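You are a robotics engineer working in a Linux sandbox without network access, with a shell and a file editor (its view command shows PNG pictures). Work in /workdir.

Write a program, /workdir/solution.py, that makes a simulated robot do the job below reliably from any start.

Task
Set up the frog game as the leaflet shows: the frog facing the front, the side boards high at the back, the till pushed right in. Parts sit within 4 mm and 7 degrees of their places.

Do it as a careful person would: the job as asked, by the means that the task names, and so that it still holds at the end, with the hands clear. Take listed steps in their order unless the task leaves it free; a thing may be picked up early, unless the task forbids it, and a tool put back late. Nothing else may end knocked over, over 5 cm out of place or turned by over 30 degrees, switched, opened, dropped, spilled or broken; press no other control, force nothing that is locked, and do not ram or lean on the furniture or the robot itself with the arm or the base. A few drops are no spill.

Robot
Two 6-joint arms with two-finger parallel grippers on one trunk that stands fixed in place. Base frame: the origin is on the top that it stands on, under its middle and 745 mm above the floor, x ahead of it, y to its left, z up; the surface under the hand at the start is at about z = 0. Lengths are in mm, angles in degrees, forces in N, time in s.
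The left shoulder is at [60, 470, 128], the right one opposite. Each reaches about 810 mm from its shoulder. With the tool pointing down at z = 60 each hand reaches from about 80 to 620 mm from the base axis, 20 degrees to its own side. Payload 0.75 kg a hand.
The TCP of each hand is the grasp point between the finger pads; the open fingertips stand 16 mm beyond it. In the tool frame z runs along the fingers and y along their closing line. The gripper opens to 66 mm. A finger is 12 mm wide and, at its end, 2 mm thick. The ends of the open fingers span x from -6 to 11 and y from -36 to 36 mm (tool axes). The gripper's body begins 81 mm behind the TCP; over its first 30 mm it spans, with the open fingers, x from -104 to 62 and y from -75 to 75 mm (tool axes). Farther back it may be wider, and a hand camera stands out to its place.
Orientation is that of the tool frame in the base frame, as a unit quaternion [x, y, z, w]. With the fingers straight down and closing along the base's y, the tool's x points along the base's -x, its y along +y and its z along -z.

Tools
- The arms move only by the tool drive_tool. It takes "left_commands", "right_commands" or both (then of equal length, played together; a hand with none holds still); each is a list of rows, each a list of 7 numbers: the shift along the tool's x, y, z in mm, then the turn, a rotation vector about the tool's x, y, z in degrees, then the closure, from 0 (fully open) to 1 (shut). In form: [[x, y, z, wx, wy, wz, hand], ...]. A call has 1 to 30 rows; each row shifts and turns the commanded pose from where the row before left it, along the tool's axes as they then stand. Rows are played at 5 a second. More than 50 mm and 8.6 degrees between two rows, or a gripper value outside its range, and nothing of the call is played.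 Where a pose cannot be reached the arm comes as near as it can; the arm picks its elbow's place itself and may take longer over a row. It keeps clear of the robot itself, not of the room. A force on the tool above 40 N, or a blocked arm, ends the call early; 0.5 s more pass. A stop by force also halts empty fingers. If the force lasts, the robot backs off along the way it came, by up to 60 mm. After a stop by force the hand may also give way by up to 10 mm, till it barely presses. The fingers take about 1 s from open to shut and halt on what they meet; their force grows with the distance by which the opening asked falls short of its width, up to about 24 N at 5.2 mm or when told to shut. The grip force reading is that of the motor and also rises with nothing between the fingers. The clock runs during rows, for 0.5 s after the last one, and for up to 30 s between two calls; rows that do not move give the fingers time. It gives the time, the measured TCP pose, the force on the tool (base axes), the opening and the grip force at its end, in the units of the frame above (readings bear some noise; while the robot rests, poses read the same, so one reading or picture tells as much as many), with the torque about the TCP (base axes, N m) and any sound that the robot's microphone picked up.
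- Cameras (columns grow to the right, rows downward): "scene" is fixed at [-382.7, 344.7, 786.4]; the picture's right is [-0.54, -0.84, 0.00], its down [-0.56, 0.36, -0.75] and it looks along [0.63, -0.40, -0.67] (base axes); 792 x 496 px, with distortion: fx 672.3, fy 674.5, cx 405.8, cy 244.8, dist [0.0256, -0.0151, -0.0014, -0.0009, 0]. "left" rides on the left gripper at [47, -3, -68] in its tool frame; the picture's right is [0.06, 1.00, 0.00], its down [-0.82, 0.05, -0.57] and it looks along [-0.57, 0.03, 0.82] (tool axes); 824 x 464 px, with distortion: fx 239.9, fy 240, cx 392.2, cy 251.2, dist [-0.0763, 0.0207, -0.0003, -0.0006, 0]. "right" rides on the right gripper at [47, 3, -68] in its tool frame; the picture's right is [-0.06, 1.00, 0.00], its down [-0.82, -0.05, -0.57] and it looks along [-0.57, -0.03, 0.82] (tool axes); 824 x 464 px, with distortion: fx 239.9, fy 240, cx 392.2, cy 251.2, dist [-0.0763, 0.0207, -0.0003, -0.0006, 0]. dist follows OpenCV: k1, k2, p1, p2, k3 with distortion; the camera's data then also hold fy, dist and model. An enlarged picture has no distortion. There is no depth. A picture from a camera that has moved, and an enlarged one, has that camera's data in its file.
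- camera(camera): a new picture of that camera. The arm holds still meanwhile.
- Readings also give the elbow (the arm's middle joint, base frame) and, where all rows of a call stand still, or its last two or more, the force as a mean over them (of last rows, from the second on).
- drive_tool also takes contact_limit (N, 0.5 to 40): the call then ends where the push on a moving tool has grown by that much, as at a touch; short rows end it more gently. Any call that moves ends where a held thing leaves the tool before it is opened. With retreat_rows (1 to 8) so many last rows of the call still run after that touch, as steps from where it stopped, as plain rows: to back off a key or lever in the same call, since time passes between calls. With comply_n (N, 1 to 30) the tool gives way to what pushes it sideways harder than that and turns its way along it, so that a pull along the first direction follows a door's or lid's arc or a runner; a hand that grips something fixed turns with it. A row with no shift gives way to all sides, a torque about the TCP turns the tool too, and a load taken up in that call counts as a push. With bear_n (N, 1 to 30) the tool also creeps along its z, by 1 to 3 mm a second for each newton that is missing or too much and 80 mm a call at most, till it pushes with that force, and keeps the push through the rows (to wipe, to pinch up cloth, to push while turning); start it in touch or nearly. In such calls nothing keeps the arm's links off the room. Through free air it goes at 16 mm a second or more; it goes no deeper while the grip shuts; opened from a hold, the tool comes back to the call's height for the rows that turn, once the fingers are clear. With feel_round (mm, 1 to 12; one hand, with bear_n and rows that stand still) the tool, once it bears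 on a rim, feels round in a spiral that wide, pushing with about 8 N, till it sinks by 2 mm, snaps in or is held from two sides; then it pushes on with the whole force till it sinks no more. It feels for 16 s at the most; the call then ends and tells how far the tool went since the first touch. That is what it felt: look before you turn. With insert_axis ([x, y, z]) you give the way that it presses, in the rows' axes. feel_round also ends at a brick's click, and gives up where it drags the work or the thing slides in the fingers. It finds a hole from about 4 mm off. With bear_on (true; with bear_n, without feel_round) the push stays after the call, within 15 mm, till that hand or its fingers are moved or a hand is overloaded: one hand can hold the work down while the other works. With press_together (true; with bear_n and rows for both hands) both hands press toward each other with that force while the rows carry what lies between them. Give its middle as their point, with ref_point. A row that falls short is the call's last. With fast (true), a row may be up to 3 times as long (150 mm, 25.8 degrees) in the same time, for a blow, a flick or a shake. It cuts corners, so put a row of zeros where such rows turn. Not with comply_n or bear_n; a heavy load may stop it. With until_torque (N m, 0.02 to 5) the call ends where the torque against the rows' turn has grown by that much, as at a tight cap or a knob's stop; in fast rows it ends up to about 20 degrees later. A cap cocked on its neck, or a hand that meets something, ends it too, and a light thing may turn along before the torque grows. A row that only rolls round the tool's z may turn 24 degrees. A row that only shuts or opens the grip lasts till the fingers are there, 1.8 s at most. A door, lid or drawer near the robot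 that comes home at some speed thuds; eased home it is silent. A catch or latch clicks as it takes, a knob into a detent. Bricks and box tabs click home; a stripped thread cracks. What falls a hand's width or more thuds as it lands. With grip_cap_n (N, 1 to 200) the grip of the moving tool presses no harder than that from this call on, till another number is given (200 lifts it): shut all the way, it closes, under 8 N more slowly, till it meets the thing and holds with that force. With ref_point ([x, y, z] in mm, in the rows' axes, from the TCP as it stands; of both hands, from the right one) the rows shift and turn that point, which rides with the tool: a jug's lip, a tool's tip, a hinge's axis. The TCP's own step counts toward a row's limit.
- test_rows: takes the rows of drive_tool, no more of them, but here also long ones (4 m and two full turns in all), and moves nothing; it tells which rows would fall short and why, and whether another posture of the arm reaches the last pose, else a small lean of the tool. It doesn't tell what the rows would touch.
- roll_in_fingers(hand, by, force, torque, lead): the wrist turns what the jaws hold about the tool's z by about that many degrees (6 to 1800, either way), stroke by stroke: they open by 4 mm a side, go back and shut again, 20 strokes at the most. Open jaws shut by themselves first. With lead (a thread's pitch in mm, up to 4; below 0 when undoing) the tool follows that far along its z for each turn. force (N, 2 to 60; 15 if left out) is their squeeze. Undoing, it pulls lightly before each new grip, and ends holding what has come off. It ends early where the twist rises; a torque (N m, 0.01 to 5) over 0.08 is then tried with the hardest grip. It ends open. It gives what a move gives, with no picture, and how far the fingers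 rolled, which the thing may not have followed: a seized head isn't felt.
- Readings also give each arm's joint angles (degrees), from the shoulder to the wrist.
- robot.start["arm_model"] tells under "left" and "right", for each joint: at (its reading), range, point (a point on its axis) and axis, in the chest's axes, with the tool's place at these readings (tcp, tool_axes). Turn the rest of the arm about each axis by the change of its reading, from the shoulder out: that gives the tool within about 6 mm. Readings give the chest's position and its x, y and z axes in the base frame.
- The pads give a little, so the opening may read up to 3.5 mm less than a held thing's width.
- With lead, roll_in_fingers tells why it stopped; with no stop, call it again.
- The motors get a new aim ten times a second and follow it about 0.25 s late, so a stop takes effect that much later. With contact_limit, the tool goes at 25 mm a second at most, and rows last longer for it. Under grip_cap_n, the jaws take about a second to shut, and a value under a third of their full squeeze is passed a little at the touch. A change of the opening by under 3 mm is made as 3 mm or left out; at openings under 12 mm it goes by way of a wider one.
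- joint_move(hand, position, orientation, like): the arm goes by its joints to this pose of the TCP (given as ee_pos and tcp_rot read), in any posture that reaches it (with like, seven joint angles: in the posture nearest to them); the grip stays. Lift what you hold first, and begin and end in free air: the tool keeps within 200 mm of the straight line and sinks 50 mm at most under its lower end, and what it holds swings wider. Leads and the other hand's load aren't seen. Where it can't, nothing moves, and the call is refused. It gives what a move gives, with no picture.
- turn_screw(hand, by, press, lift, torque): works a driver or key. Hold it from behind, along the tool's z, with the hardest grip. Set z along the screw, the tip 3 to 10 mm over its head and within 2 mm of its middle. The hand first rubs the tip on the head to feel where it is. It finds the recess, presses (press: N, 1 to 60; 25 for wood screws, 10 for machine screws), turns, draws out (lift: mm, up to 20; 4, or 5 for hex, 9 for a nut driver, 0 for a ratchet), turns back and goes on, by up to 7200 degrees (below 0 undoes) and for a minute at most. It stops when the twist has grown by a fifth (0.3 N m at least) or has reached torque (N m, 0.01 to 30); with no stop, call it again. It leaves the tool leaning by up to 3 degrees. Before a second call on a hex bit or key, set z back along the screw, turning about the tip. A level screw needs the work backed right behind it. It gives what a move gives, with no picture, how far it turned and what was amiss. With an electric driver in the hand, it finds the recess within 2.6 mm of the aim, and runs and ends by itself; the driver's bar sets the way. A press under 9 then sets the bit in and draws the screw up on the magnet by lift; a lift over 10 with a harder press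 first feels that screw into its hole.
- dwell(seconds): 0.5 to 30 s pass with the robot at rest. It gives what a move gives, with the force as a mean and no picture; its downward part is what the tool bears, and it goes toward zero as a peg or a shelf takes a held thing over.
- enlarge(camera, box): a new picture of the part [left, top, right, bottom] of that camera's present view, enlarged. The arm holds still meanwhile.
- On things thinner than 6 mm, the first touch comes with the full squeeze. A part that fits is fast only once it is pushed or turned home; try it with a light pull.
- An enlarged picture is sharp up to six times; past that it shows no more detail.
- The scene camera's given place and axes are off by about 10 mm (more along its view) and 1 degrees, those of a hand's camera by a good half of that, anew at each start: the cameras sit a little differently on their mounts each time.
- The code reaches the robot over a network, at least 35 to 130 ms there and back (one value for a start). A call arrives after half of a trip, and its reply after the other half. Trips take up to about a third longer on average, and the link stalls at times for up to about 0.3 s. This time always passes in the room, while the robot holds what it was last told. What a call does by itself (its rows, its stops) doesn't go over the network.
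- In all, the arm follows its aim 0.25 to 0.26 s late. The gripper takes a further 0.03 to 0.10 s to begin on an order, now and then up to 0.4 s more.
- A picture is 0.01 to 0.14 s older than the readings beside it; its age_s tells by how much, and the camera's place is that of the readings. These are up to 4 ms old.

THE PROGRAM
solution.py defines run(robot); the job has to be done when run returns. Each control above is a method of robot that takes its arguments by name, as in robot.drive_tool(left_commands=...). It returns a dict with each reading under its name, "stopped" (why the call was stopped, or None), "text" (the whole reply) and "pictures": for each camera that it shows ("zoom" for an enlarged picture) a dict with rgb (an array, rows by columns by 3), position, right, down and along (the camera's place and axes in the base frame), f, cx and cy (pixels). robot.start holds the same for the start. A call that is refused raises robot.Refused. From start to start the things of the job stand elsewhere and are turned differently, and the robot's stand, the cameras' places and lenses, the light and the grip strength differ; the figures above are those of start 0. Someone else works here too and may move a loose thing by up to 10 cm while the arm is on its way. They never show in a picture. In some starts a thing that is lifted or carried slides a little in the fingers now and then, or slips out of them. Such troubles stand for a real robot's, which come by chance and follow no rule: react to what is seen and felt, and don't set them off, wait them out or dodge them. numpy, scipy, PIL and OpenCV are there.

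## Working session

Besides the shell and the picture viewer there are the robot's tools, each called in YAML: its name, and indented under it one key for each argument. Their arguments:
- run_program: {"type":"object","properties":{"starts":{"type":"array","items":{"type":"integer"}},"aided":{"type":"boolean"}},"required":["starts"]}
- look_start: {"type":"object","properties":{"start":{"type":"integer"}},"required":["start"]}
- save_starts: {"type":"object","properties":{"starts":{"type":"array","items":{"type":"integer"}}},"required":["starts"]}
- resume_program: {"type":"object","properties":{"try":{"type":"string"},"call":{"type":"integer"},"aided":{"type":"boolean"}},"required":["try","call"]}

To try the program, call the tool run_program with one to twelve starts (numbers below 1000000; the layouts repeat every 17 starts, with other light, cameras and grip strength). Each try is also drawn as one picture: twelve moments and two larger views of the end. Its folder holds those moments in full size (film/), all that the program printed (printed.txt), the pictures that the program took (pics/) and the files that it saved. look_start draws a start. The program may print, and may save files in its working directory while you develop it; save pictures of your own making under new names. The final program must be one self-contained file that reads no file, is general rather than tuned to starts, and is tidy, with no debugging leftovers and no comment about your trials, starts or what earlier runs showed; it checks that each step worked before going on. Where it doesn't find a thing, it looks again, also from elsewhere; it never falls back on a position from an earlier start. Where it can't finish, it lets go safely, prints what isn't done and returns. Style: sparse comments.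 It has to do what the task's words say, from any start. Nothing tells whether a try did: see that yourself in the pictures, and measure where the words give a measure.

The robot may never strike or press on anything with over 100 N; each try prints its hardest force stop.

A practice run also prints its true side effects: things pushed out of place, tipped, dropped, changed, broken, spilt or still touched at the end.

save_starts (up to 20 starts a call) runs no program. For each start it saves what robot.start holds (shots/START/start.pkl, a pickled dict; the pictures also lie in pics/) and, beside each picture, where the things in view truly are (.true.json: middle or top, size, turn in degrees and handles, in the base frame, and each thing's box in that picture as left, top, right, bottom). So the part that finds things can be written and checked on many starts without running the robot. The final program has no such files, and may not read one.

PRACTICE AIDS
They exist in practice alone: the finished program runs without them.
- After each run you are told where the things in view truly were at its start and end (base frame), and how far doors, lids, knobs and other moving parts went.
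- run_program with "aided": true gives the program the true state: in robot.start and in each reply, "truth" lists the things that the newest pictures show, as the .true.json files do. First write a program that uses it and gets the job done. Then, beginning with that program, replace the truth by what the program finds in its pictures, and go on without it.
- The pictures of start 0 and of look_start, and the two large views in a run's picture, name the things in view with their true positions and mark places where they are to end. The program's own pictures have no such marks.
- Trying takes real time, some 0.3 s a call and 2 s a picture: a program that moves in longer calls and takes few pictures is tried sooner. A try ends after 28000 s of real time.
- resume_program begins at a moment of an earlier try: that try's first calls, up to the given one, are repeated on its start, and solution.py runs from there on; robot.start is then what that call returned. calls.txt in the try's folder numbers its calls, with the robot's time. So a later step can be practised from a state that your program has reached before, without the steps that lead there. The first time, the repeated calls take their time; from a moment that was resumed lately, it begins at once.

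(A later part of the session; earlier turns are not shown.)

run_program:
  starts: [234,252,270,288]
  aided: true

```text
start 234: the program ran to its end; ended at 736 s after 323 calls; force stops 0; side effects: none; picture: runs/020_start234/film.png
truly, at the start (base frame, mm): frog game cabinet middle [200.0, -7.0, 48.0], turned -87.0 degrees; arched back board middle [257.0, 225.0, 66.0], turned 26.0 degrees; sloping side board middle [221.0, 300.0, 46.0], turned 26.0 degrees; little bridge middle [198.0, -278.0, 19.0], turned -103.0 degrees; sloping side board middle [239.0, 263.0, 46.0], turned 26.0 degrees; little bridge middle [323.0, -460.0, 19.0], turned -98.0 degrees; brass frog middle [337.0, -277.0, 29.0], turned -113.0 degrees; paddle wheel middle [201.0, -438.0, 15.0], turned 27.0 degrees; token till middle [84.0, -295.0, 21.0], turned -115.0 degrees; board rest middle [239.0, 263.0, 12.0], turned -64.0 degrees; game leaflet middle [519.0, -440.0, 133.0], turned -89.0 degrees
truly, at the end (base frame, mm): frog game cabinet middle [155.0, -31.0, 48.0], turned -92.0 degrees; arched back board middle [256.0, -33.0, 120.0], turned 88.0 degrees; sloping side board middle [179.0, 123.0, 38.0], turned 3.0 degrees; little bridge middle [93.0, -114.0, 81.0], turned 88.0 degrees; sloping side board middle [206.0, -136.0, 118.0], turned -29.0 degrees; little bridge middle [98.0, 56.0, 81.0], turned -92.0 degrees; brass frog middle [188.0, -32.0, 91.0], turned -92.0 degrees; paddle wheel middle [96.0, -29.0, 86.0], turned -2.0 degrees; token till middle [84.0, -295.0, 21.0], turned -115.0 degrees; board rest middle [239.0, 264.0, 12.0], turned -64.0 degrees; game leaflet middle [519.0, -440.0, 133.0], turned -89.0 degrees; brass polish tin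 middle [565.0, 470.0, 55.0], turned -80.0 degrees
right side board the cabinet is not where it was
left side board the cabinet is not where it was
till the cabinet is not where it was
767 s real

start 252: the program ran to its end; ended at 886 s after 421 calls; force stops 0; side effects: none; picture: runs/020_start252/film.png
truly, at the start (base frame, mm): frog game cabinet middle [232.0, 10.0, 48.0], turned -87.0 degrees; arched back board middle [371.0, 266.0, 66.0], turned -23.0 degrees; sloping side board middle [404.0, 344.0, 46.0], turned -23.0 degrees; little bridge middle [277.0, -315.0, 19.0], turned -86.0 degrees; sloping side board middle [388.0, 305.0, 46.0], turned -23.0 degrees; little bridge middle [407.0, -229.0, 19.0], turned -95.0 degrees; brass frog middle [339.0, -210.0, 29.0], turned -54.0 degrees; paddle wheel middle [325.0, -296.0, 15.0], turned -7.0 degrees; token till middle [184.0, -220.0, 21.0], turned -95.0 degrees; board rest middle [388.0, 305.0, 12.0], turned -113.0 degrees; game leaflet middle [542.0, -416.0, 133.0], turned -91.0 degrees
truly, at the end (base frame, mm): frog game cabinet middle [252.0, -1.0, 48.0], turned -77.0 degrees; arched back board middle [349.0, 21.0, 120.0], turned 102.0 degrees; sloping side board middle [224.0, 127.0, 100.0], turned 12.0 degrees; little bridge middle [175.0, 69.0, 81.0], turned -78.0 degrees; sloping side board middle [280.0, -128.0, 100.0], turned 12.0 degrees; little bridge middle [212.0, -97.0, 81.0], turned -77.0 degrees; brass frog middle [294.0, -78.0, 91.0], turned 32.0 degrees; paddle wheel middle [194.0, -14.0, 86.0], turned 12.0 degrees; token till middle [236.0, -302.0, 21.0], turned -95.0 degrees; board rest middle [388.0, 306.0, 12.0], turned -113.0 degrees; game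 leaflet middle [542.0, -416.0, 133.0], turned -91.0 degrees
frog the right arm was stopped: stopped in row 6 (right hand): the held thing left the tool; the commanded pose is now the measured one
right side board the right side board does not go in
till the cabinet is not where it was
957 s real

start 270: the program ran to its end; ended at 682 s after 305 calls; force stops 0; side effects: none; picture: runs/020_start270/film.png
truly, at the start (base frame, mm): frog game cabinet middle [221.0, -15.0, 48.0], turned -78.0 degrees; arched back board middle [398.0, 210.0, 66.0], turned -10.0 degrees; sloping side board middle [412.0, 293.0, 46.0], turned -10.0 degrees; little bridge middle [364.0, -390.0, 19.0], turned -92.0 degrees; sloping side board middle [405.0, 252.0, 46.0], turned -10.0 degrees; little bridge middle [414.0, -350.0, 19.0], turned -117.0 degrees; brass frog middle [411.0, -238.0, 29.0], turned -67.0 degrees; paddle wheel middle [296.0, -460.0, 15.0], turned 10.0 degrees; token till middle [241.0, -300.0, 21.0], turned -116.0 degrees; board rest middle [405.0, 252.0, 12.0], turned -100.0 degrees
truly, at the end (base frame, mm): frog game cabinet middle [206.0, -23.0, 48.0], turned -78.0 degrees; arched back board middle [304.0, -3.0, 120.0], turned -78.0 degrees; sloping side board middle [166.0, 126.0, 38.0], turned 13.0 degrees; little bridge middle [165.0, -119.0, 81.0], turned -78.0 degrees; sloping side board middle [433.0, -47.0, 3.0], turned 139.0 degrees; little bridge middle [273.0, -100.0, 71.0], turned -97.0 degrees; brass frog middle [238.0, -16.0, 91.0], turned -78.0 degrees; paddle wheel middle [147.0, -35.0, 86.0], turned 12.0 degrees; token till middle [241.0, -300.0, 21.0], turned -116.0 degrees; board rest middle [405.0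, 254.0, 12.0], turned -99.0 degrees; game leaflet middle [578.0, -434.0, 133.0], turned -93.0 degrees; brass polish tin middle [615.0, 470.0, 55.0], turned -80.0 degrees
left bridge the right arm was stopped: stopped in row 22 (right hand): the arm was blocked (hand on the other arm); the commanded pose is now the measured one
right side board the right arm was stopped: stopped in row 22 (right hand): the arm was blocked; the commanded pose is now the measured one
left side board the cabinet is not where it was
till the cabinet is not where it was
682 s real

start 288: the program ran to its end; ended at 596 s after 253 calls; force stops 1, the hardest at 44 N; side effects: none; picture: runs/020_start288/film.png
truly, at the start (base frame, mm): frog game cabinet middle [201.0, -62.0, 48.0], turned -87.0 degrees; arched back board middle [356.0, 202.0, 66.0], turned 8.0 degrees; sloping side board middle [345.0, 285.0, 46.0], turned 8.0 degrees; little bridge middle [402.0, -327.0, 19.0], turned -94.0 degrees; sloping side board middle [350.0, 244.0, 46.0], turned 8.0 degrees; little bridge middle [302.0, -317.0, 19.0], turned -104.0 degrees; brass frog middle [384.0, -237.0, 29.0], turned -85.0 degrees; paddle wheel middle [250.0, -445.0, 15.0], turned 33.0 degrees; token till middle [180.0, -308.0, 21.0], turned -73.0 degrees; board rest middle [350.0, 244.0, 12.0], turned -82.0 degrees; game leaflet middle [543.0, -454.0, 133.0], turned -88.0 degrees
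truly, at the end (base frame, mm): frog game cabinet middle [183.0, -68.0, 48.0], turned -86.0 degrees; arched back board middle [283.0, -62.0, 120.0], turned 94.0 degrees; sloping side board middle [181.0, 45.0, 75.0], turned -18.0 degrees; little bridge middle [129.0, -156.0, 81.0], turned -86.0 degrees; little bridge middle [118.0, 13.0, 81.0], turned -86.0 degrees; brass frog middle [382.0, -238.0, 29.0], turned -85.0 degrees; paddle wheel middle [252.0, -370.0, 15.0], turned -110.0 degrees; token till middle [288.0, -361.0, 43.0], turned -83.0 degrees; board rest middle [350.0, 245.0, 12.0], turned -82.0 degrees; game leaflet middle [543.0, -454.0, 133.0], turned -88.0 degrees; brass polish tin middle [565.0, 470.0, 55.0], turned -80.0 degrees
frog the right arm was stopped: stopped in row 6 (right hand): the held thing left the tool; the commanded pose is now the measured one
paddle wheel the right arm was stopped: stopped in row 8 (right hand): the held thing left the tool; the commanded pose is now the measured one
right side board the right arm was stopped: stopped in row 30 (right hand): the arm was blocked; the commanded pose is now the measured one
left side board the cabinet is not where it was
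till the right arm was stopped: stopped in row 9 (right hand): the force on the tool passed its limit at 44 N (the readings are from after the stop); the commanded pose is now the measured one
574 s real
```

```bash
cd /workdir; cut -c1-230 runs/020_start252/log.txt
```

```text
right [-0.33 -0.28 -0.1  -0.58  0.7  -1.53]
left [-0.32  0.35 -0.12  2.02 -1.93 -3.82]
slack [0.19 0.12 0.09 0.03 0.03 0.02]
  travel right [ 326. -294.  224.] z 239.93 room 60.0
leaflet 22.45
  frog
  spot [(2.44, array([ 343., -211.])), (2.4, array([ 343., -211.])), (1.74, array([ 344., -211.]))]
  paddle wheel
  spot [(2.3, array([ 326., -298.])), (2.26, array([ 326., -298.])), (0.92, array([ 324., -298.]))]
  left bridge
  spot [(2.22, array([ 277., -317.])), (1.99, array([ 409., -232.])), (1.99, array([ 277., -317.])), (1.87, array([ 409., -232.]))]
  right bridge
  spot [(1.99, array([ 409., -232.])), (1.9, array([ 409., -232.])), (1.1, array([ 121., -521.])), (0.91, array([ 407., -242.]))]
  till
  spot [(1.43, array([ 157., -218.])), (1.42, array([ 157., -218.])), (0.7, array([ 203., -254.])), (0.67, array([ 203., -153.]))]
   [ 48 survey ] t 118.8
  travel right [ 324. -341.  224.] z 223.95 room 60.0
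  till
  spot [(1.41, array([ 156., -219.])), (1.4, array([ 156., -219.])), (1.34, array([ 156., -219.]))]
   [ 50 survey ] t 127.6
  travel right [ 183. -286.  224.] z 223.95 room 60.0
  till
  spot [(2.04, array([ 157., -221.])), (1.97, array([ 157., -221.])), (1.71, array([ 157., -221.])), (1.18, array([ 210., -191.]))]
   [ 52 survey ] t 130.8
  travel left [293. 270. 282.] z 239.98 room 60.0
  spot []
  travel left [289. 230. 282.] z 282.4 room 60.0
  spot [(2.25, array([395., 301.])), (2.14, array([395., 301.])), (0.54, array([400., 301.]))]
   [ 57 rack ] t 146.8
===== frog
plan frog 5.8 [-7.85  7.85 89.75] 54
  travel right [ 338. -214.   84.] z 223.95 room 35.96
refit frog 0.94 [ 2.48 -0.38  0.32  0.01  0.02  0.14]
   [ 60 refit ] t 159.0
  approach [-0.9  -0.21 -1.43]
refit frog 0.9 [ 0.37  0.05  0.14  0.    0.02 -0.06]
   [ 62 refit ] t 161.7
grasp off [-0.86  1.02  0.12 -0.02 -0.19 -0.1 ] width 53.6
  watch left 12.65 -80 -45
  travel left [339.  55. 175.] z 282.4 room 60.0
  travel right [267.   8. 128.] z 150.82 room 36.55
sight [(0.9, 187), (0.78, 286), (0.71, 68)] cab [0.79 0.68 0.16 0.03 0.04 0.07] slip [-1.73  0.03 -1.44 -0.08 -0.17 -0.05] [0.1  0.07 0.09 0.2  0.41 0.21]
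   [ 69 sight ] t 189.8
   [ 70 sight ] t 189.8
  approach [-1.58  0.95 -3.58 -1.6   0.95 -3.53]
  approach [ 0.54 -0.67 -1.45  0.27 -0.68 -1.42]
  approach [-0.28  0.15  0.87 -0.38  0.15  0.84]
sight [(0.88, 165), (0.77, 258), (0.72, 79)] cab [ 0.15  0.27  0.16 -0.02 -0.06 -0.03] slip [ 0.17 -0.02 -0.01  0.06 -0.41  0.06] [0.1  0.07 0.09 0.21 0.44 0.22]
   [ 74 sight ] t 198.2
   [ 75 sight ] t 198.2
lined up [0.57 1.99 1.07 0.57 1.92 0.92]
  approach [-0.77 -0.17  2.07 -0.82 -0.18  2.05]
STOP 78 right the right arm was stopped: stopped in row 6 (right hand): the held thing left the tool; the commanded pose is now the measured one | t: 203.6
left_ee_pos: [337.9, 62.9, 174.1]
left_tcp_rot: [0.881, 0.298, -0.358, 0.079]
left_contact_force: [-0.8, 0.5, -1.5]
left_moment: [-0.05, -0.16, 0.12]
left_width: 40.0
left_finger_force: 0.0
left_joint angles: [40.5, 34.6, 0.0, 59.4, 41.0, 99.4, -100.1]
left_elbow: [226.9, 328.0, 341.2]
righ
TROUBLE the right arm was stopped: stopped in row 6 (right hand): the held thing left the tool; the commanded pose is now the measured one
  travel right [ 230. -340.  240.] z 167.43 room 45.15
  travel left [230. 340. 240.] z 225.29 room 60.0
===== paddle wheel
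plan paddle wheel 9.72 [ 0.  0. 90.] 58
  travel right [ 329. -298.   86.] z 240.0 room 30.04
refit paddle wheel 0.87 [-1.6  -0.49  0.01 -0.01  0.   -1.77]
   [ 88 refit ] t 236.1
  approach [0.44 0.51 1.17]
refit paddle wheel 0.85 [-0.16  0.22  0.07 -0.02  0.    0.01]
   [ 90 refit ] t 238.7
grasp off [ 1.06  0.46  0.63  0.05  0.07 -0.04] width 56.8
  watch left 46.5 20 -45
  travel left [130.  73. 198.] z 240.0 room 45.8
  travel right [181.   3. 151.] z 191.8 room 25.82
sight [(0.87, 231), (0.64, 284), (0.88, 104)] cab [-0.31 -0.84 -0.92  0.18  0.05 -0.01] slip [-0.39 -0.03 -1.84  0.   -0.25  0.03] [0.11 0.06 0.21 0.36 0.35 0.23]
   [ 96 sight ] t 259.6
   [ 97 sight ] t 259.6
  approach [-0.86  0.45  0.78 -0.84  0.45  0.78]
  approach [ 1.27 -0.07  1.47  1.12 -0.08  1.46]
  approach [-1.09 -0.44 -0.22 -1.08 -0.44 -0.21]
  approach [ 0.37  0.47 -1.32  0.55  0.47 -1.32]
sight [(0.85, 197), (0.76, 252), (0.88, 110)] cab [ 0.06 -0.18  0.34 -0.05 -0.02 -0.03] slip [ 0.02 -0.08  0.03  0.16 -0.11 -0.09] [0.13 0.06 0.22 0.45 0.42 0.24]
   [ 102 sight ] t 270.8
   [ 103 sight ] t 270.8
lined up [ 0.57  0.02 -1.35  0.57 -0.01 -1.5 ]
sight [(0.81, 196), (0.81, 236), (0.77, 103)] cab [ 0.12  0.14 -0.2   0.01 -0.05 -0.  ] slip [ 0.07 -0.04 -0.11 -0.01 -0.42  0.03] [0.16 0.07 0.23 0.46 0.53 0.25]
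   [ 105 sight ] t 273.0
   [ 106 sight ] t 273.0
step [ 0.83  0.33 -1.19  0.83  0.26 -1.21] [-0.2  2.1  3.6]
sight [(0.84, 185), (0.86, 204), (0.77, 105)] cab [ 0.03 -0.05 -0.   -0.01 -0.01 -0.05] slip [ 0.01 -0.04 -0.09  0.11  0.37 -0.01] [0.18 0.09 0.24 0.54 0.64 0.32]
   [ 108 sight ] t 275.1
   [ 109 sight ] t 275.1
step [ 0.3  -0.38  0.32  0.3  -0.4   0.23] [0.6 1.  2.8]
sight [(0.8, 168), (0.82, 198), (0.72, 93)] cab [ 0.19  0.16  0.15 -0.1  -0.03 -0.01] slip [-0.14  0.05  0.03  0.05  0.49 -0.01] [0.19 0.09 0.23 0.52 0.71 0.34]
   [ 111 sight ] t 277.2
   [ 112 sight ] t 277.2
step [ 0.63 -0.45  2.37  0.63 -0.63  2.27] [0.3 3.1 9.4]
sight [(0.85, 186), (0.71, 229), (0.93, 120)] cab [-0.44 -0.28 -0.24  0.06  0.14  0.1 ] slip [-0.17  0.5   0.45  6.73  0.57  0.05] [0.29 0.32 0.51 1.25 1.07 0.64]
   [ 115 sight ] t 283.0
   [ 116 sight ] t 283.0
released [ 0.46  0.02  1.03  0.46 -0.1   0.51]
===== left bridge
plan left bridge 3.88 [  0. -10.   0.] 18
  travel right [ 277. -314.  100.] z 200.24 room 26.88
refit left bridge 0.81 [-0.89 -0.4  -0.04 -0.02 -0.   -0.41]
   [ 119 refit ] t 294.6
  approach [0.29 0.26 2.06]
  approach [-0.02  0.39  0.75]
refit left bridge 0.78 [-0.05 -0.19 -0.02 -0.01 -0.01  0.01]
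   [ 122 refit ] t 299.9
grasp off [ 0.07  0.31  0.53  0.11  0.11 -0.05] width 14.4
  watch left 18.47 60 -45
  travel left [ 85. 109. 175.] z 198.2 room 19.21
  travel right [172.  91. 144.] z 185.0 room 28.24
sight [(0.84, 233), (0.71, 258), (0.79, 68)] cab [-0.01  0.55 -0.19  0.07  0.05  0.13] slip [-1.14  0.14 -2.58 -0.64 -0.3   0.26] [0.2  0.17 0.32 0.45 0.4  0.41]
   [ 129 sight ] t 319.4
   [ 130 sight ] t 319.4
  approach [ 0.41  0.67 -2.29  0.16  0.66 -2.25]
  approach [0.84 0.71 0.37 0.61 0.7  0.48]
  approach [ 0.75 -0.59 -1.04  0.84 -0.58 -1.09]
  approach [-0.39 -1.53  0.39 -0.48 -1.53  0.1 ]
sight [(0.84, 200), (0.63, 235), (0.53, 64)] cab [ 0.51  0.13  0.24 -0.07 -0.06  0.01] slip [-0.4   0.07 -0.03 -0.1   0.27 -0.03] [0.26 0.15 0.37 0.43 0.49 0.39]
   [ 135 sight ] t 330.5
   [ 136 sight ] t 330.5
lined up [-2.39  0.04  0.16 -2.39  0.13 -0.24]
  approach [-0.81 -0.33  0.05 -0.93 -0.34  0.11]
  approach [ 2.4  -0.23  3.42  2.32 -0.23  3.55]
  approach [-1.   -0.99  2.19 -1.04 -0.99  2.  ]
  approach [0.05 0.98 0.72 0.42 1.   1.19]
sight [(0.85, 197), (0.7, 237), (0.67, 66)] cab [-0.01  0.   -0.11  0.01 -0.01 -0.04] slip [ 0.05 -0.04  0.31 -0.12 -0.3  -0.05] [0.23 0.16 0.34 0.44 0.47 0.4 ]
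   [ 141 sight ] t 341.7
   [ 142 sight ] t 341.7
lined up [-0.42 -0.77  0.28 -0.43 -1.05  1.07]
  approach [-0.78  0.21 -3.83 -0.53  0.22 -4.1 ]
  approach [ 0.57 -0.42 -5.47  0.46 -0.43 -6.01]
  approach [-1.35 -0.17 -4.03 -1.32 -0.17 -4.48]
  approach [-0.57  0.35 -2.56 -0.45  0.36 -2.6 ]
sight [(0.86, 199), (0.67, 229), (0.79, 67)] cab [ 0.19  0.29  0.16  0.03 -0.01  0.  ] slip [-0.06 -0.02  0.1  -0.12  0.02  0.06] [0.22 0.16 0.34 0.43 0.49 0.4 ]
   [ 147 sight ] t 352.8
   [ 148 sight ] t 352.8
lined up [-1.2  -0.08 -2.72 -1.2  -0.25 -2.73]
sight [(0.87, 191), (0.55, 211), (0.81, 62)] cab [-0.15 -0.25 -0.07 -0.03  0.01 -0.03] slip [-0.54 -0.05 -0.26 -0.16  0.15 -0.02] [0.29 0.16 0.39 0.45 0.57 0.44]
   [ 150 sight ] t 355.1
   [ 151 sight ] t 355.1
step [0.2  0.34 0.7  0.2  0.26 0.88] [1.5 9.5 2.6]
sight [(0.87, 196), (0.55, 195), (0.78, 65)] cab [ 0.11 -0.13  0.03  0.   -0.03 -0.04] slip [ 0.24 -0.04  0.49 -0.09  0.24  0.17] [0.32 0.16 0.36 0.44 0.69 0.44]
   [ 153 sight ] t 357.1
   [ 154 sight ] t 357.1
step [-0.02  0.31  2.   -0.02  0.2   2.14] [ 2.8 17.8  3. ]
sight [(0.89, 236), (0.67, 251), (0.86, 80)] cab [-0.38 -0.02 -0.35  0.02  0.08  0.13] slip [-0.4   0.03 -0.16  0.34 -0.22  0.2 ] [0.3  0.3  0.26 0.42 0.52 0.42]
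   [ 157 sight ] t 361.8
   [ 158 sight ] t 361.8
released [-0.42  0.24 -0.27 -0.42  0.33  0.08]
===== right bridge
plan right bridge 4.69 [  0. -10.   0.] 18
  travel right [ 409. -229.  100.] z 160.25 room 31.84
refit right bridge 0.79 [-0.64  0.16  0.05 -0.01 -0.   -0.13]
   [ 160 refit ] t 368.9
  approach [-0.38 -0.91  2.3 ]
  approach [-0.08 -0.58 -0.12]
refit right bridge 0.77 [-0.64  0.21  0.02  0.   -0.02  0.3 ]
   [ 163 refit ] t 374.1
grasp off [-0.11  0.32  1.13 -0.45 -0.    0.09] width 14.6
  watch left 4.58 80 50
  travel left [254.  24. 168.] z 174.85 room -10.73
  travel right [181. -79. 144.] z 165.56 room 27.03
sight [(0.8, 138), (0.54, 195), (0.82, 105)] cab [ 0.26 -0.86  1.39 -0.1  -0.04 -0.07] slip [-0.67  0.2  -3.52 -0.29  1.17  0.4 ] [0.4  0.13 0.55 0.39 0.91 0.34]
   [ 169 sight ] t 397.3
   [ 170 sight ] t 397.3
  approach [-0.13  0.01 -0.96 -0.14  0.01 -1.02]
sight [(0.92, 115), (0.53, 150), (0.62, 74)] cab [ 0.4   0.6  -0.31  0.07  0.01  0.01] slip [-0.29 -0.13  1.41 -0.31 -1.53  0.17] [0.47 0.15 0.52 0.4  1.12 0.39]
   [ 172 sight ] t 400.6
   [ 173 sight ] t 400.6
lined up [ 0.23 -0.03 -2.91  0.21 -0.12 -1.36]
sight [(0.91, 127), (0.49, 188), (0.65, 60)] cab [-0.    0.31 -0.37 -0.04 -0.   -0.19] slip [-0.71 -0.04 -0.06 -0.15  0.17 -0.02] [0.43 0.15 0.41 0.39 1.07 0.37]
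   [ 175 sight ] t 402.8
   [ 176 sight ] t 402.8
step [0.15 0.14 1.07 0.15 0.17 1.18] [0.6 1.3 2.3]
sight [(0.9, 119), (0.6, 145), (0.66, 58)] cab [-0.04  0.4   0.13  0.03  0.01 -0.01] slip [ 0.14 -0.01  0.62 -0.05  0.46  0.02] [0.54 0.15 0.58 0.4  1.51 0.42]
   [ 178 sight ] t 405.0
   [ 179 sight ] t 405.0
step [-0.19  0.18  1.09 -0.19  0.16  0.89] [ 0.   2.1 10.3]
sight [(0.93, 163), (0.64, 241), (0.62, 159)] cab [-0.28 -0.87  0.14 -0.05 -0.01  0.11] slip [-0.4   0.04  0.7  -0.47  0.36  0.51] [0.26 0.31 0.39 0.44 0.7  0.41]
   [ 182 sight ] t 410.2
   [ 183 sight ] t 410.2
released [-0.58 -0.04 -0.03 -0.59  0.46 -0.59]
===== back board
plan back board 4.57 [ 0. 10.  0.] 6
  travel left [381. 262. 177.] z 167.65 room 34.25
refit back board 0.97 [-2.82 -0.36  0.06 -0.    0.   -0.11]
   [ 185 refit ] t 416.0
  approach [0.38 0.54 4.75]
  approach [-0.15 -0.06  1.34]
refit back board 0.97 [-0.61 -0.43 -0.02  0.   -0.   -0.05]
   [ 188 refit ] t 421.3
grasp off [-0.9  -0.53  1.71  0.26 -0.19  0.21] width 5.2
  watch right -79.2 20 -45
  travel right [227. -83. 254.] z 153.69 room 29.13
  travel left [336.  15. 241.] z 242.16 room 32.64
sight [(0.9, 214), (0.94, 504), (1.0, 45)] cab [-2.14  0.91 -0.2  -0.1  -0.02 -0.19] slip [-1.47 -0.    0.79  0.16  0.12 -0.02] [0.44 0.04 0.26 0.19 0.17 0.06]
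   [ 195 sight ] t 449.7
   [ 196 sight ] t 449.7
  approach [-0.3   0.53 -2.71 -0.59  0.6  -0.98]
  approach [-0.27 -0.32 -1.64 -0.16 -0.27 -0.9 ]
sight [(0.9, 215), (0.95, 518), (1.0, 48)] cab [ 0.01 -0.16  0.07 -0.02 -0.05 -0.02] slip [-0.43 -0.01 -0.01  0.15  0.05  0.02] [0.44 0.04 0.26 0.16 0.18 0.05]
   [ 199 sight ] t 456.4
   [ 200 sight ] t 456.4
lined up [ 0.9  -0.74 -1.7   0.94 -0.85 -0.83]
  approach [-1.41 -0.08 -1.3  -0.98 -0.03 -0.63]
  approach [ 0.9  -0.62  0.34  1.27 -0.63 -0.32]
  approach [-0.61  0.63 -0.51 -0.46  0.71  0.87]
  approach [ 1.77  0.37 -0.77  1.13  0.36 -0.37]
sight [(0.9, 200), (0.94, 519), (0.96, 48)] cab [-0.25  0.1   0.08  0.01  0.02 -0.  ] slip [ 0.14 -0.02  0.02 -0.01 -0.01 -0.  ] [0.46 0.04 0.28 0.17 0.19 0.05]
   [ 205 sight ] t 469.9
   [ 206 sight ] t 469.9
lined up [ 0.75 -1.88 -0.67  0.77 -1.4  -0.3 ]
  approach [ 1.53  1.   -0.91  0.89  0.99 -0.57]
  approach [-0.29 -0.44  1.85  0.01 -0.46  1.19]
sight [(0.9, 222), (0.94, 514), (0.98, 49)] cab [ 0.14 -0.15 -0.14 -0.    0.    0.  ] slip [-0.12  0.02  0.01 -0.03  0.03 -0.01] [0.45 0.04 0.27 0.16 0.19 0.05]
   [ 209 sight ] t 477.0
   [ 210 sight ] t 477.0
lined up [ 0.7  -0.07  2.11  0.67 -0.21  1.62]
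sight [(0.9, 170), (0.96, 526), (0.98, 51)] cab [ 0.32  0.12  0.1  -0.01 -0.01 -0.01] slip [ 0.1   0.    0.    0.06 -0.09  0.01] [0.45 0.04 0.27 0.15 0.19 0.05]
   [ 212 sight ] t 479.5
   [ 213 sight ] t 479.5
step [ 1.06 -0.68  0.29  1.07 -0.16  0.57] [  8.1 -12.9   3.1]
sight [(0.89, 193), (0.97, 522), (0.98, 45)] cab [ 0.07 -0.12  0.09  0.01  0.02  0.03] slip [-0.1   0.04 -0.01  0.15  0.18  0.15] [0.47 0.04 0.27 0.15 0.2  0.05]
   [ 215 sight ] t 481.5
   [ 216 sight ] t 481.5
step [-1.84  2.86  2.97 -2.01  0.04  0.23] [  9.5 -14.9   2.4]
  approach [-1.59 -0.16  0.51 -1.29 -0.18 -0.04]
  approach [-0.51 -0.35 -0.05 -0.72 -0.34  0.39]
  approach [ 0.21  0.45 -0.69  0.83  0.44 -1.23]
  approach [-0.14  0.09  0.92 -0.44  0.06  0.7 ]
sight [(0.89, 221), (0.96, 515), (0.96, 45)] cab [-0.34  0.02 -0.05  0.   -0.02 -0.01] slip [-0.16 -0.02  0.09 -0.13  0.44 -0.15] [0.45 0.04 0.26 0.16 0.18 0.05]
   [ 222 sight ] t 497.0
   [ 223 sight ] t 497.0
lined up [ 0.15 -0.28  1.73  0.07  0.42  0.28]
sight [(0.88, 198), (0.96, 523), (0.98, 46)] cab [-0.12  0.04  0.02 -0.01 -0.01 -0.  ] slip [ 0.   -0.03 -0.06 -0.03 -0.03 -0.05] [0.45 0.04 0.26 0.15 0.18 0.05]
   [ 225 sight ] t 499.5
   [ 226 sight ] t 499.5
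step [ 0.92 -1.1   1.81  0.88 -0.79  1.19] [  8.6 -12.9   3.1]
sight [(0.89, 196), (0.97, 509), (1.0, 46)] cab [ 0.39 -0.15 -0.19 -0.01  0.03 -0.  ] slip [-0.14  0.01  0.07 -0.01  0.3   0.02] [0.45 0.04 0.26 0.15 0.19 0.05]
   [ 228 sight ] t 501.7
   [ 229 sight ] t 501.7
step [-1.79  0.55  3.87 -1.98 -0.23  0.58] [  7.9 -14.4   1.5]
sight [(0.89, 199), (0.96, 513), (0.98, 48)] cab [ 0.    0.    0.33 -0.   -0.02 -0.04] slip [-0.15  0.    0.08  0.05  0.53  0.06] [0.48 0.04 0.26 0.15 0.2  0.05]
   [ 231 sight ] t 505.0
   [ 232 sight ] t 505.0
step [-0.48 -1.34  4.23 -0.5  -0.66  0.63] [-7.9 10.9 -5.4]
sight [(0.83, 155), (0.96, 389), (0.98, 49)] cab [-0.13 -0.12 -0.04 -0.01  0.    0.06] slip [ 0.24  0.02 -0.1  -0.28 -0.33 -0.13] [0.5  0.05 0.29 0.36 0.26 0.08]
   [ 234 sight ] t 508.1
   [ 235 sight ] t 508.1
step [ 0.58 -0.31  2.4   0.58 -0.28  3.22] [ 1.3 -2.7  3.7]
sight [(0.87, 173), (1.0, 461), (0.9, 68)] cab [ 0.11  0.06  0.28  0.03 -0.03  0.09] slip [ 0.19  0.56 -0.3   0.1  -0.11 -0.05] [0.33 0.68 0.36 0.38 0.23 0.1 ]
   [ 238 sight ] t 513.0
   [ 239 sight ] t 513.0
released [ 0.77  0.35 -0.12  0.77  0.18  1.16]
===== right side board
plan right side board 25.42 [ 0. 15.  0.] 6
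  travel left [457. 274. 137.] z 236.95 room 42.83
refit right side board 0.92 [-1.85  0.26  0.02 -0.    0.   -0.24]
   [ 242 refit ] t 524.2
  approach [0.61 0.96 6.03]
  approach [-0.92  1.44  1.35]
  approach [ 0.28 -0.45  1.15]
refit right side board 0.95 [-0.13  0.07 -0.06  0.    0.01 -0.03]
   [ 246 refit ] t 532.1
grasp off [ 1.08 -1.27  2.03 -0.01  0.16  0.27] width 4.8
meeting 36.39 [320.  50. 210.] 90.0
  watch right -89.55 20 -45
  travel right [232. -30. 336.] z 254.49 room 60.0
  travel left [320. 119. 275.] z 221.77 room 18.1
sight [(0.86, 156), (0.96, 415), (0.67, 30)] cab [-0.17  0.03 -0.19  0.03  0.07 -0.15] slip [-2.7  -0.08  1.01  0.64  0.1   0.31] [0.48 0.07 0.39 0.25 0.24 0.13]
   [ 253 sight ] t 561.4
   [ 254 sight ] t 561.4
sight [(0.87, 156), (0.97, 414), (0.57, 30)] cab [-0.14 -0.12 -0.31  0.02  0.03  0.02] slip [ 0.05 -0.04 -0.05  0.11 -0.    0.07] [0.49 0.07 0.4  0.26 0.24 0.14]
   [ 256 sight ] t 563.0
   [ 257 sight ] t 563.0
plan right side board 26.47 [  46.59    0.   -173.87] 6
  travel right [321.   9. 311.] z 335.66 room 33.56
  approach [-0.48 -1.64  2.96]
  approach [-0.27  0.59 -1.74]
grasp off [ 0.86 -0.88 -0.66 -0.14  0.34 -0.01] width 4.8
  watch left -87.41 -40 -30
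  travel left [280. -41. 259.] z 316.52 room -28.51
STOP 267 left the left arm was stopped: out of reach | t: 602.8
left_ee_pos: [297.4, 15.4, 278.2]
left_tcp_rot: [0.451, 0.871, -0.191, 0.038]
left_contact_force: [-1.4, 6.8, 2.3]
left_moment: [0.29, 0.02, 0.11]
left_width: 40.2
left_finger_force: 1.4
left_joint angles: [55.8, 23.0, 0.0, 51.2, 17.1, 91.0, 3.6]
left_elbow: [157.0, 328.0, 380.9]
left hand 
  watch left -80.17 -60 -30
  travel left [293. -15. 259.] z 279.75 room -20.18
STOP 269 left the left arm was stopped: out of reach | t: 605.6
left_ee_pos: [299.0, 16.6, 277.6]
left_tcp_rot: [0.507, 0.84, -0.19, 0.038]
left_contact_force: [-7.4, 12.2, -5.0]
left_moment: [-0.03, -0.2, 0.15]
left_width: 39.8
left_finger_force: 0.0
left_joint angles: [55.3, 24.1, 0.0, 49.5, 18.1, 92.8, -3.9]
left_elbow: [161.1, 325.0, 377.9]
left han
  watch left -76.84 -20 -45
  travel left [251.  -2. 231.] z 279.11 room -5.54
  travel right [ 201. -125.  181.] z 251.23 room -14.2
sight [(0.79, 121), (0.82, 505), (0.62, 58)] cab [ 2.45  0.23 -0.6   0.   -0.18  0.23] slip [  4.07  -0.    -3.79  -0.63 -14.51  -0.05] [0.29 0.04 0.23 0.08 0.2  0.07]
   [ 274 sight ] t 624.5
   [ 275 sight ] t 624.5
  approach [-1.65 -0.91 -1.64 -1.72 -1.1  -2.62]
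  approach [-1.12  0.32  0.68 -1.25  0.74 -0.75]
  approach [-0.5   0.84  0.77 -0.51 -0.02  0.14]
  approach [ 0.06 -0.3  -0.42  0.06 -0.06 -0.3 ]
sight [(0.81, 126), (0.83, 437), (0.69, 58)] cab [ 1.36  0.67  0.48  0.02 -0.09 -0.08] slip [-0.53  0.44  0.42 -1.02 -0.7  -0.81] [0.35 0.11 0.19 0.33 0.24 0.21]
   [ 280 sight ] t 635.8
   [ 281 sight ] t 635.8
lined up [ 1.78 -1.37 -0.06  1.62 -1.25 -2.24]
  approach [-1.18 -0.01 -0.72 -1.19  0.68 -0.41]
  approach [-0.3   0.29 -0.59 -0.28  0.24 -0.34]
sight [(0.79, 126), (0.9, 436), (0.52, 54)] cab [-0.02 -0.44 -0.16 -0.01  0.05 -0.03] slip [-0.52  0.3   0.17 -0.83  0.22 -0.55] [0.36 0.1  0.19 0.3  0.24 0.19]
   [ 284 sight ] t 641.4
   [ 285 sight ] t 641.4
lined up [ 2.27 -1.27  0.09  2.31 -1.74  0.67]
  approach [1.27 0.2  0.03 1.29 0.48 0.43]
  approach [-0.71 -0.77 -0.61 -0.69 -1.12 -0.51]
  approach [0.83 0.32 0.69 0.78 0.88 0.38]
  approach [-0.21 -0.48 -0.86 -0.23 -0.18 -0.9 ]
sight [(0.78, 123), (0.89, 438), (0.66, 59)] cab [0.12 0.31 0.19 0.   0.01 0.05] slip [-0.18  0.12  0.09 -0.34  0.04 -0.23] [0.36 0.1  0.2  0.3  0.24 0.19]
   [ 290 sight ] t 651.9
   [ 291 sight ] t 651.9
lined up [ 1.74 -1.48  0.12  1.74 -1.69  0.11]
sight [(0.76, 118), (0.81, 428), (0.67, 58)] cab [ 0.38  0.02 -0.1  -0.01  0.02 -0.05] slip [-0.51  0.1   0.1  -0.46  1.35 -0.11] [0.35 0.09 0.18 0.29 0.25 0.19]
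   [ 293 sight ] t 654.1
   [ 294 sight ] t 654.1
step [ 3.47  0.26  0.33  3.73 -0.91  5.16] [-1.   1.5  5.1]
  approach [-0.12  0.64 -0.24 -0.08 -0.52 -0.42]
sight [(0.78, 131), (0.91, 435), (0.65, 52)] cab [-0.3  -0.26  0.22 -0.01  0.03  0.01] slip [ 0.26  0.01 -0.12  0.11  0.23 -0.09] [0.35 0.09 0.19 0.31 0.24 0.19]
   [ 297 sight ] t 658.7
   [ 298 sight ] t 658.7
lined up [ 2.51 -0.69  0.86  2.51 -1.34  0.98]
  approach [ 0.68  0.15 -0.49  0.68 -0.03 -0.56]
sight [(0.73, 132), (0.92, 435), (0.65, 57)] cab [-0.01 -0.12 -0.21 -0.02 -0.03  0.03] slip [ 0.11 -0.02 -0.06  0.1   0.02  0.04] [0.34 0.1  0.19 0.31 0.24 0.19]
   [ 300 sight ] t 661.8
   [ 301 sight ] t 661.8
lined up [ 2.83 -0.88  0.72  2.8  -0.82  0.3 ]
  approach [ 0.77  0.2  -0.06  0.78 -0.21 -0.05]
  approach [-0.49  1.17 -0.04 -0.53  1.4  -0.46]
  approach [-0.56 -0.98 -0.35 -0.53 -1.09 -0.01]
  approach [ 0.49 -0.06 -0.96  0.48  0.34 -0.94]
sight [(0.71, 131), (0.91, 433), (0.59, 59)] cab [-0.09  0.15 -0.12 -0.01 -0.04 -0.11] slip [-0.22  0.    0.13  0.05 -0.06  0.03] [0.35 0.1  0.2  0.31 0.24 0.19]
   [ 306 sight ] t 672.1
   [ 307 sight ] t 672.1
lined up [ 2.85 -1.31 -0.24  2.82 -0.43 -0.6 ]
sight [(0.68, 129), (0.81, 424), (0.73, 56)] cab [ 0.58 -0.01  0.39  0.08  0.04  0.16] slip [-0.51  0.06  0.11 -0.26  1.45 -0.12] [0.35 0.09 0.19 0.3  0.26 0.18]
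   [ 309 sight ] t 674.3
   [ 310 sight ] t 674.3
step [4.12 0.78 0.33 4.38 0.07 5.01] [-0.4  0.9  4.7]
  approach [ 0.18  0.86 -0.16  0.26  0.1   0.51]
  approach [ 0.04 -0.63 -0.72 -0.09  0.35 -1.83]
sight [(0.76, 131), (0.91, 431), (0.65, 55)] cab [-0.35  0.26 -0.09 -0.01  0.01 -0.02] slip [ 0.41 -0.06 -0.22  0.17  0.25  0.05] [0.33 0.09 0.18 0.31 0.23 0.18]
   [ 314 sight ] t 681.3
   [ 315 sight ] t 681.3
lined up [ 2.75 -1.62  0.66  2.72 -0.5   0.27]
  approach [ 0.7  -1.02 -0.74  0.68 -0.66 -0.83]
  approach [-0.5   0.42  0.24 -0.51  0.54  0.18]
  approach [ 0.18 -0.29 -0.53  0.19 -0.56 -0.64]
sight [(0.76, 127), (0.92, 434), (0.62, 61)] cab [-0.06 -0.11 -0.07 -0.04  0.01  0.07] slip [-0.12  0.02  0.07 -0.02 -0.05  0.  ] [0.33 0.09 0.19 0.31 0.23 0.18]
   [ 319 sight ] t 689.1
   [ 320 sight ] t 689.1
lined up [ 2.85 -1.03  0.7   2.84 -1.4   0.6 ]
  approach [ 1.13 -0.89 -0.51  1.08 -0.39 -0.96]
  approach [-0.31  0.48  0.39 -0.31  0.41  0.29]
sight [(0.72, 125), (0.89, 437), (0.62, 55)] cab [-0.03  0.1  -0.06  0.    0.01 -0.07] slip [ 0.08  0.02 -0.03 -0.01 -0.05 -0.02] [0.35 0.1  0.2  0.31 0.24 0.18]
   [ 323 sight ] t 694.6
   [ 324 sight ] t 694.6
lined up [ 2.37 -0.37  1.51  2.35 -0.36  1.24]
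sight [(0.74, 127), (0.83, 424), (0.5, 58)] cab [ 0.18  0.06 -0.1   0.03 -0.07 -0.14] slip [-0.55  0.03  0.16 -0.16  1.32 -0.04] [0.36 0.09 0.19 0.3  0.26 0.17]
   [ 326 sight ] t 696.8
   [ 327 sight ] t 696.8
step [ 3.85 -0.56  0.5   4.1  -0.45  4.87] [-0.3  2.2  4.8]
  approach [0.38 1.09 0.06 0.38 1.03 0.06]
  approach [-0.7   0.01 -0.73 -0.72  0.34 -0.74]
  approach [ 0.23  0.63  1.    0.28 -0.03  1.28]
sight [(0.76, 125), (0.88, 430), (0.71, 58)] cab [-0.06 -0.22  0.28 -0.01  0.05  0.11] slip [ 0.51 -0.02 -0.23  0.09  0.08  0.01] [0.33 0.09 0.2  0.32 0.23 0.17]
   [ 332 sight ] t 706.2
   [ 333 sight ] t 706.2
lined up [ 3.18 -0.12  2.2   3.21 -1.02  2.67]
  approach [-0.63 -0.09  1.16 -0.64 -0.03  1.12]
sight [(0.75, 130), (0.92, 435), (0.65, 57)] cab [-0.13 -0.2  -0.23 -0.    0.    0.02] slip [-0.08 -0.02  0.02  0.07  0.07  0.04] [0.33 0.09 0.19 0.31 0.23 0.17]
   [ 335 sight ] t 709.2
   [ 336 sight ] t 709.2
lined up [ 1.77 -0.74  2.08  1.78 -0.85  2.11]
  approach [ 0.29  0.1   0.77  0.31 -0.19  0.94]
sight [(0.76, 128), (0.9, 437), (0.59, 59)] cab [-0.06  0.28 -0.22  0.01 -0.01 -0.02] slip [-0.14 -0.02  0.06  0.07  0.03  0.04] [0.34 0.1  0.2  0.32 0.23 0.17]
   [ 338 sight ] t 712.3
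   [ 339 sight ] t 712.3
lined up [ 2.55 -0.77  1.59  2.54 -1.03  1.44]
sight [(0.72, 121), (0.82, 431), (0.64, 58)] cab [ 0.16 -0.14  0.55 -0.02  0.01 -0.1 ] slip [-0.6   0.01  0.18 -0.35  1.17  0.01] [0.35 0.09 0.2  0.31 0.26 0.17]
   [ 341 sight ] t 714.5
   [ 342 sight ] t 714.5
step [ 4.48  0.78  1.06  4.72 -0.43  5.17] [-1.1  1.3  4.6]
TROUBLE the right side board does not go in
  travel right [ 230. -340.  240.] z 198.55 room 60.0
  travel left [230. 340. 240.] z 291.67 room 60.0
===== left side board
plan left side board 0.67 [0. 0. 0.] 6
  travel left [422. 335. 125.] z 240.0 room 34.73
refit left side board 0.97 [-2.    0.44 -0.07  0.15  0.01 -0.27]
   [ 352 refit ] t 744.7
  approach [  5.59 -10.01   0.05]
  approach [ 0.97 -3.13  0.14]
  approach [ 0.13 -0.67  0.96]
refit left side board 0.95 [-1.64 -0.27 -0.14  0.    0.02  0.23]
   [ 356 refit ] t 752.5
grasp off [ 2.41  0.11  0.31  0.11  0.06 -0.03] width 4.8
  watch right -73.25 -20 -45
  travel right [243.  11. 231.] z 240.0 room 56.53
  travel left [246. 135. 186.] z 228.9 room 33.21
sight [(0.8, 122), (0.95, 428), (0.88, 49)] cab [-2.38 -0.99  0.05 -0.09  0.1   0.05] slip [-2.71  0.15  1.03 -0.81  0.1  -0.28] [0.38 0.09 0.23 0.41 0.2  0.1 ]
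   [ 362 sight ] t 779.7
   [ 363 sight ] t 779.7
  approach [4.07 5.1  1.16 4.24 4.78 3.68]
  approach [ 1.99  2.12 -0.63  2.11  2.51  1.46]
  approach [-0.68 -1.05  1.46 -0.72 -0.68  1.17]
  approach [0.79 1.05 0.38 0.84 0.05 0.49]
sight [(0.79, 116), (0.93, 462), (0.78, 46)] cab [-0.38 -0.35 -0.21  0.04  0.06  0.03] slip [ 0.13  0.04 -0.15 -0.19  0.1  -0.04] [0.36 0.08 0.24 0.37 0.2  0.09]
   [ 368 sight ] t 791.0
   [ 369 sight ] t 791.0
lined up [1.41 1.24 0.25 1.4  0.17 0.05]
  approach [0.62 1.67 0.97 0.63 0.71 0.67]
  approach [ 0.9   0.12 -1.54  0.96  0.23 -0.55]
  approach [-0.38 -0.43  0.31 -0.44 -0.33 -0.39]
sight [(0.8, 116), (0.93, 465), (0.94, 47)] cab [ 0.23  0.1   0.32 -0.01 -0.04  0.01] slip [-0.11  0.02 -0.09 -0.11  0.1  -0.02] [0.35 0.08 0.23 0.36 0.19 0.09]
   [ 373 sight ] t 799.5
   [ 374 sight ] t 799.5
lined up [-0.5  -0.1   0.43 -0.56 -0.16 -0.46]
sight [(0.77, 111), (0.94, 475), (0.91, 47)] cab [-0.01  0.03  0.1  -0.04  0.02  0.01] slip [-0.13 -0.02  0.   -0.15 -0.27 -0.24] [0.33 0.07 0.23 0.32 0.19 0.08]
   [ 376 sight ] t 801.7
   [ 377 sight ] t 801.7
step [ 0.25 -0.54  0.5   0.27  0.77  0.9 ] [ 0.7 -1.2  2.9]
sight [(0.81, 114), (0.93, 474), (0.91, 45)] cab [-0.14 -0.06 -0.37  0.01  0.02 -0.01] slip [-0.03 -0.04 -0.02 -0.1  -0.01 -0.11] [0.34 0.07 0.23 0.33 0.19 0.08]
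   [ 379 sight ] t 803.5
   [ 380 sight ] t 803.5
step [-2.14 -0.87 -0.22 -2.13  0.69 -0.01] [-4.8  6.9 -2.2]
sight [(0.84, 114), (0.92, 470), (0.88, 49)] cab [ 0.33  0.28  0.42  0.02 -0.04 -0.03] slip [-0.28  0.02 -0.03 -0.36  0.3   0.12] [0.34 0.07 0.22 0.32 0.19 0.08]
   [ 382 sight ] t 806.2
   [ 383 sight ] t 806.2
step [-0.36  0.37  0.59 -0.37  1.02 -1.38] [ 3.4 -7.3  1.8]
sight [(0.76, 113), (0.9, 360), (0.94, 47)] cab [-0.06 -0.59 -0.18 -0.01  0.04 -0.02] slip [ 0.44 -0.28  0.02 -0.34  0.51  0.19] [0.41 0.12 0.22 0.59 0.2  0.13]
   [ 385 sight ] t 809.2
   [ 386 sight ] t 809.2
step [ 0.35 -0.1   2.94  0.34  0.11  2.  ] [ 0.6 -0.3 13.8]
sight [(0.75, 89), (0.96, 411), (1.0, 48)] cab [-0.1   0.19  0.04 -0.02 -0.05 -0.01] slip [ 0.08 -0.75  0.27 -0.44 -0.24 -0.08] [0.44 1.62 0.37 1.52 0.21 0.36]
   [ 389 sight ] t 814.5
   [ 390 sight ] t 814.5
released [ 0.43 -0.74  0.85  0.43 -0.76  0.63]
===== till
  travel left [230. 340. 240.] z 172.41 room 30.34
plan till 0.16 [  -0.   -0. -180.] 12
  travel right [ 153. -238.   99.] z 231.11 room 31.75
refit till 0.76 [ 1.9   0.86 -0.29 -0.07  0.01 -0.02]
   [ 393 refit ] t 822.6
  approach [ 2.33 -1.6   1.17]
  approach [-0.3  -0.49  0.04]
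refit till 0.71 [ 0.02  0.1  -0.01 -0.    0.   -0.07]
   [ 396 refit ] t 828.1
grasp off [ 0.07  0.54 -0.14  0.03  0.03  0.02] width 7.2
  travel right [ 201. -322.   79.] z 82.72 room 39.08
  travel right [ 161. -129.  161.] z 91.86 room 32.82
sight [(0.76, 62)] cab [ 0.04  1.04 -0.62  0.14  0.01  0.04] slip  
   [ 405 sight ] t 851.5
  approach [2.45 0.17 1.54]
  approach [-1.23  0.6   1.44]
post 15.0 23
sight [(0.77, 79)] cab [ 5.92  6.9  -0.02  0.1  -0.01 -3.04] slip  
   [ 411 sight ] t 865.8
turned 8 [242.94   1.55] -83.78 [-3.6  8.2 -3.3]
sight [(0.14, 79)] cab [-0.59 -0.19 -0.    0.    0.   -0.15] slip  
   [ 413 sight ] t 870.2
TROUBLE the cabinet is not where it was
  travel right [ 230. -340.  240.] z 140.37 room 27.1
  travel left [230. 340. 240.] z 288.48 room 60.0
cabinet moved [ 8.13 14.29 -0.02 -0.02  0.04 12.43]
  travel right [ 230. -340.  240.] z 240.0 room 60.0
  travel left [230. 340. 240.] z 240.0 room 60.0
```

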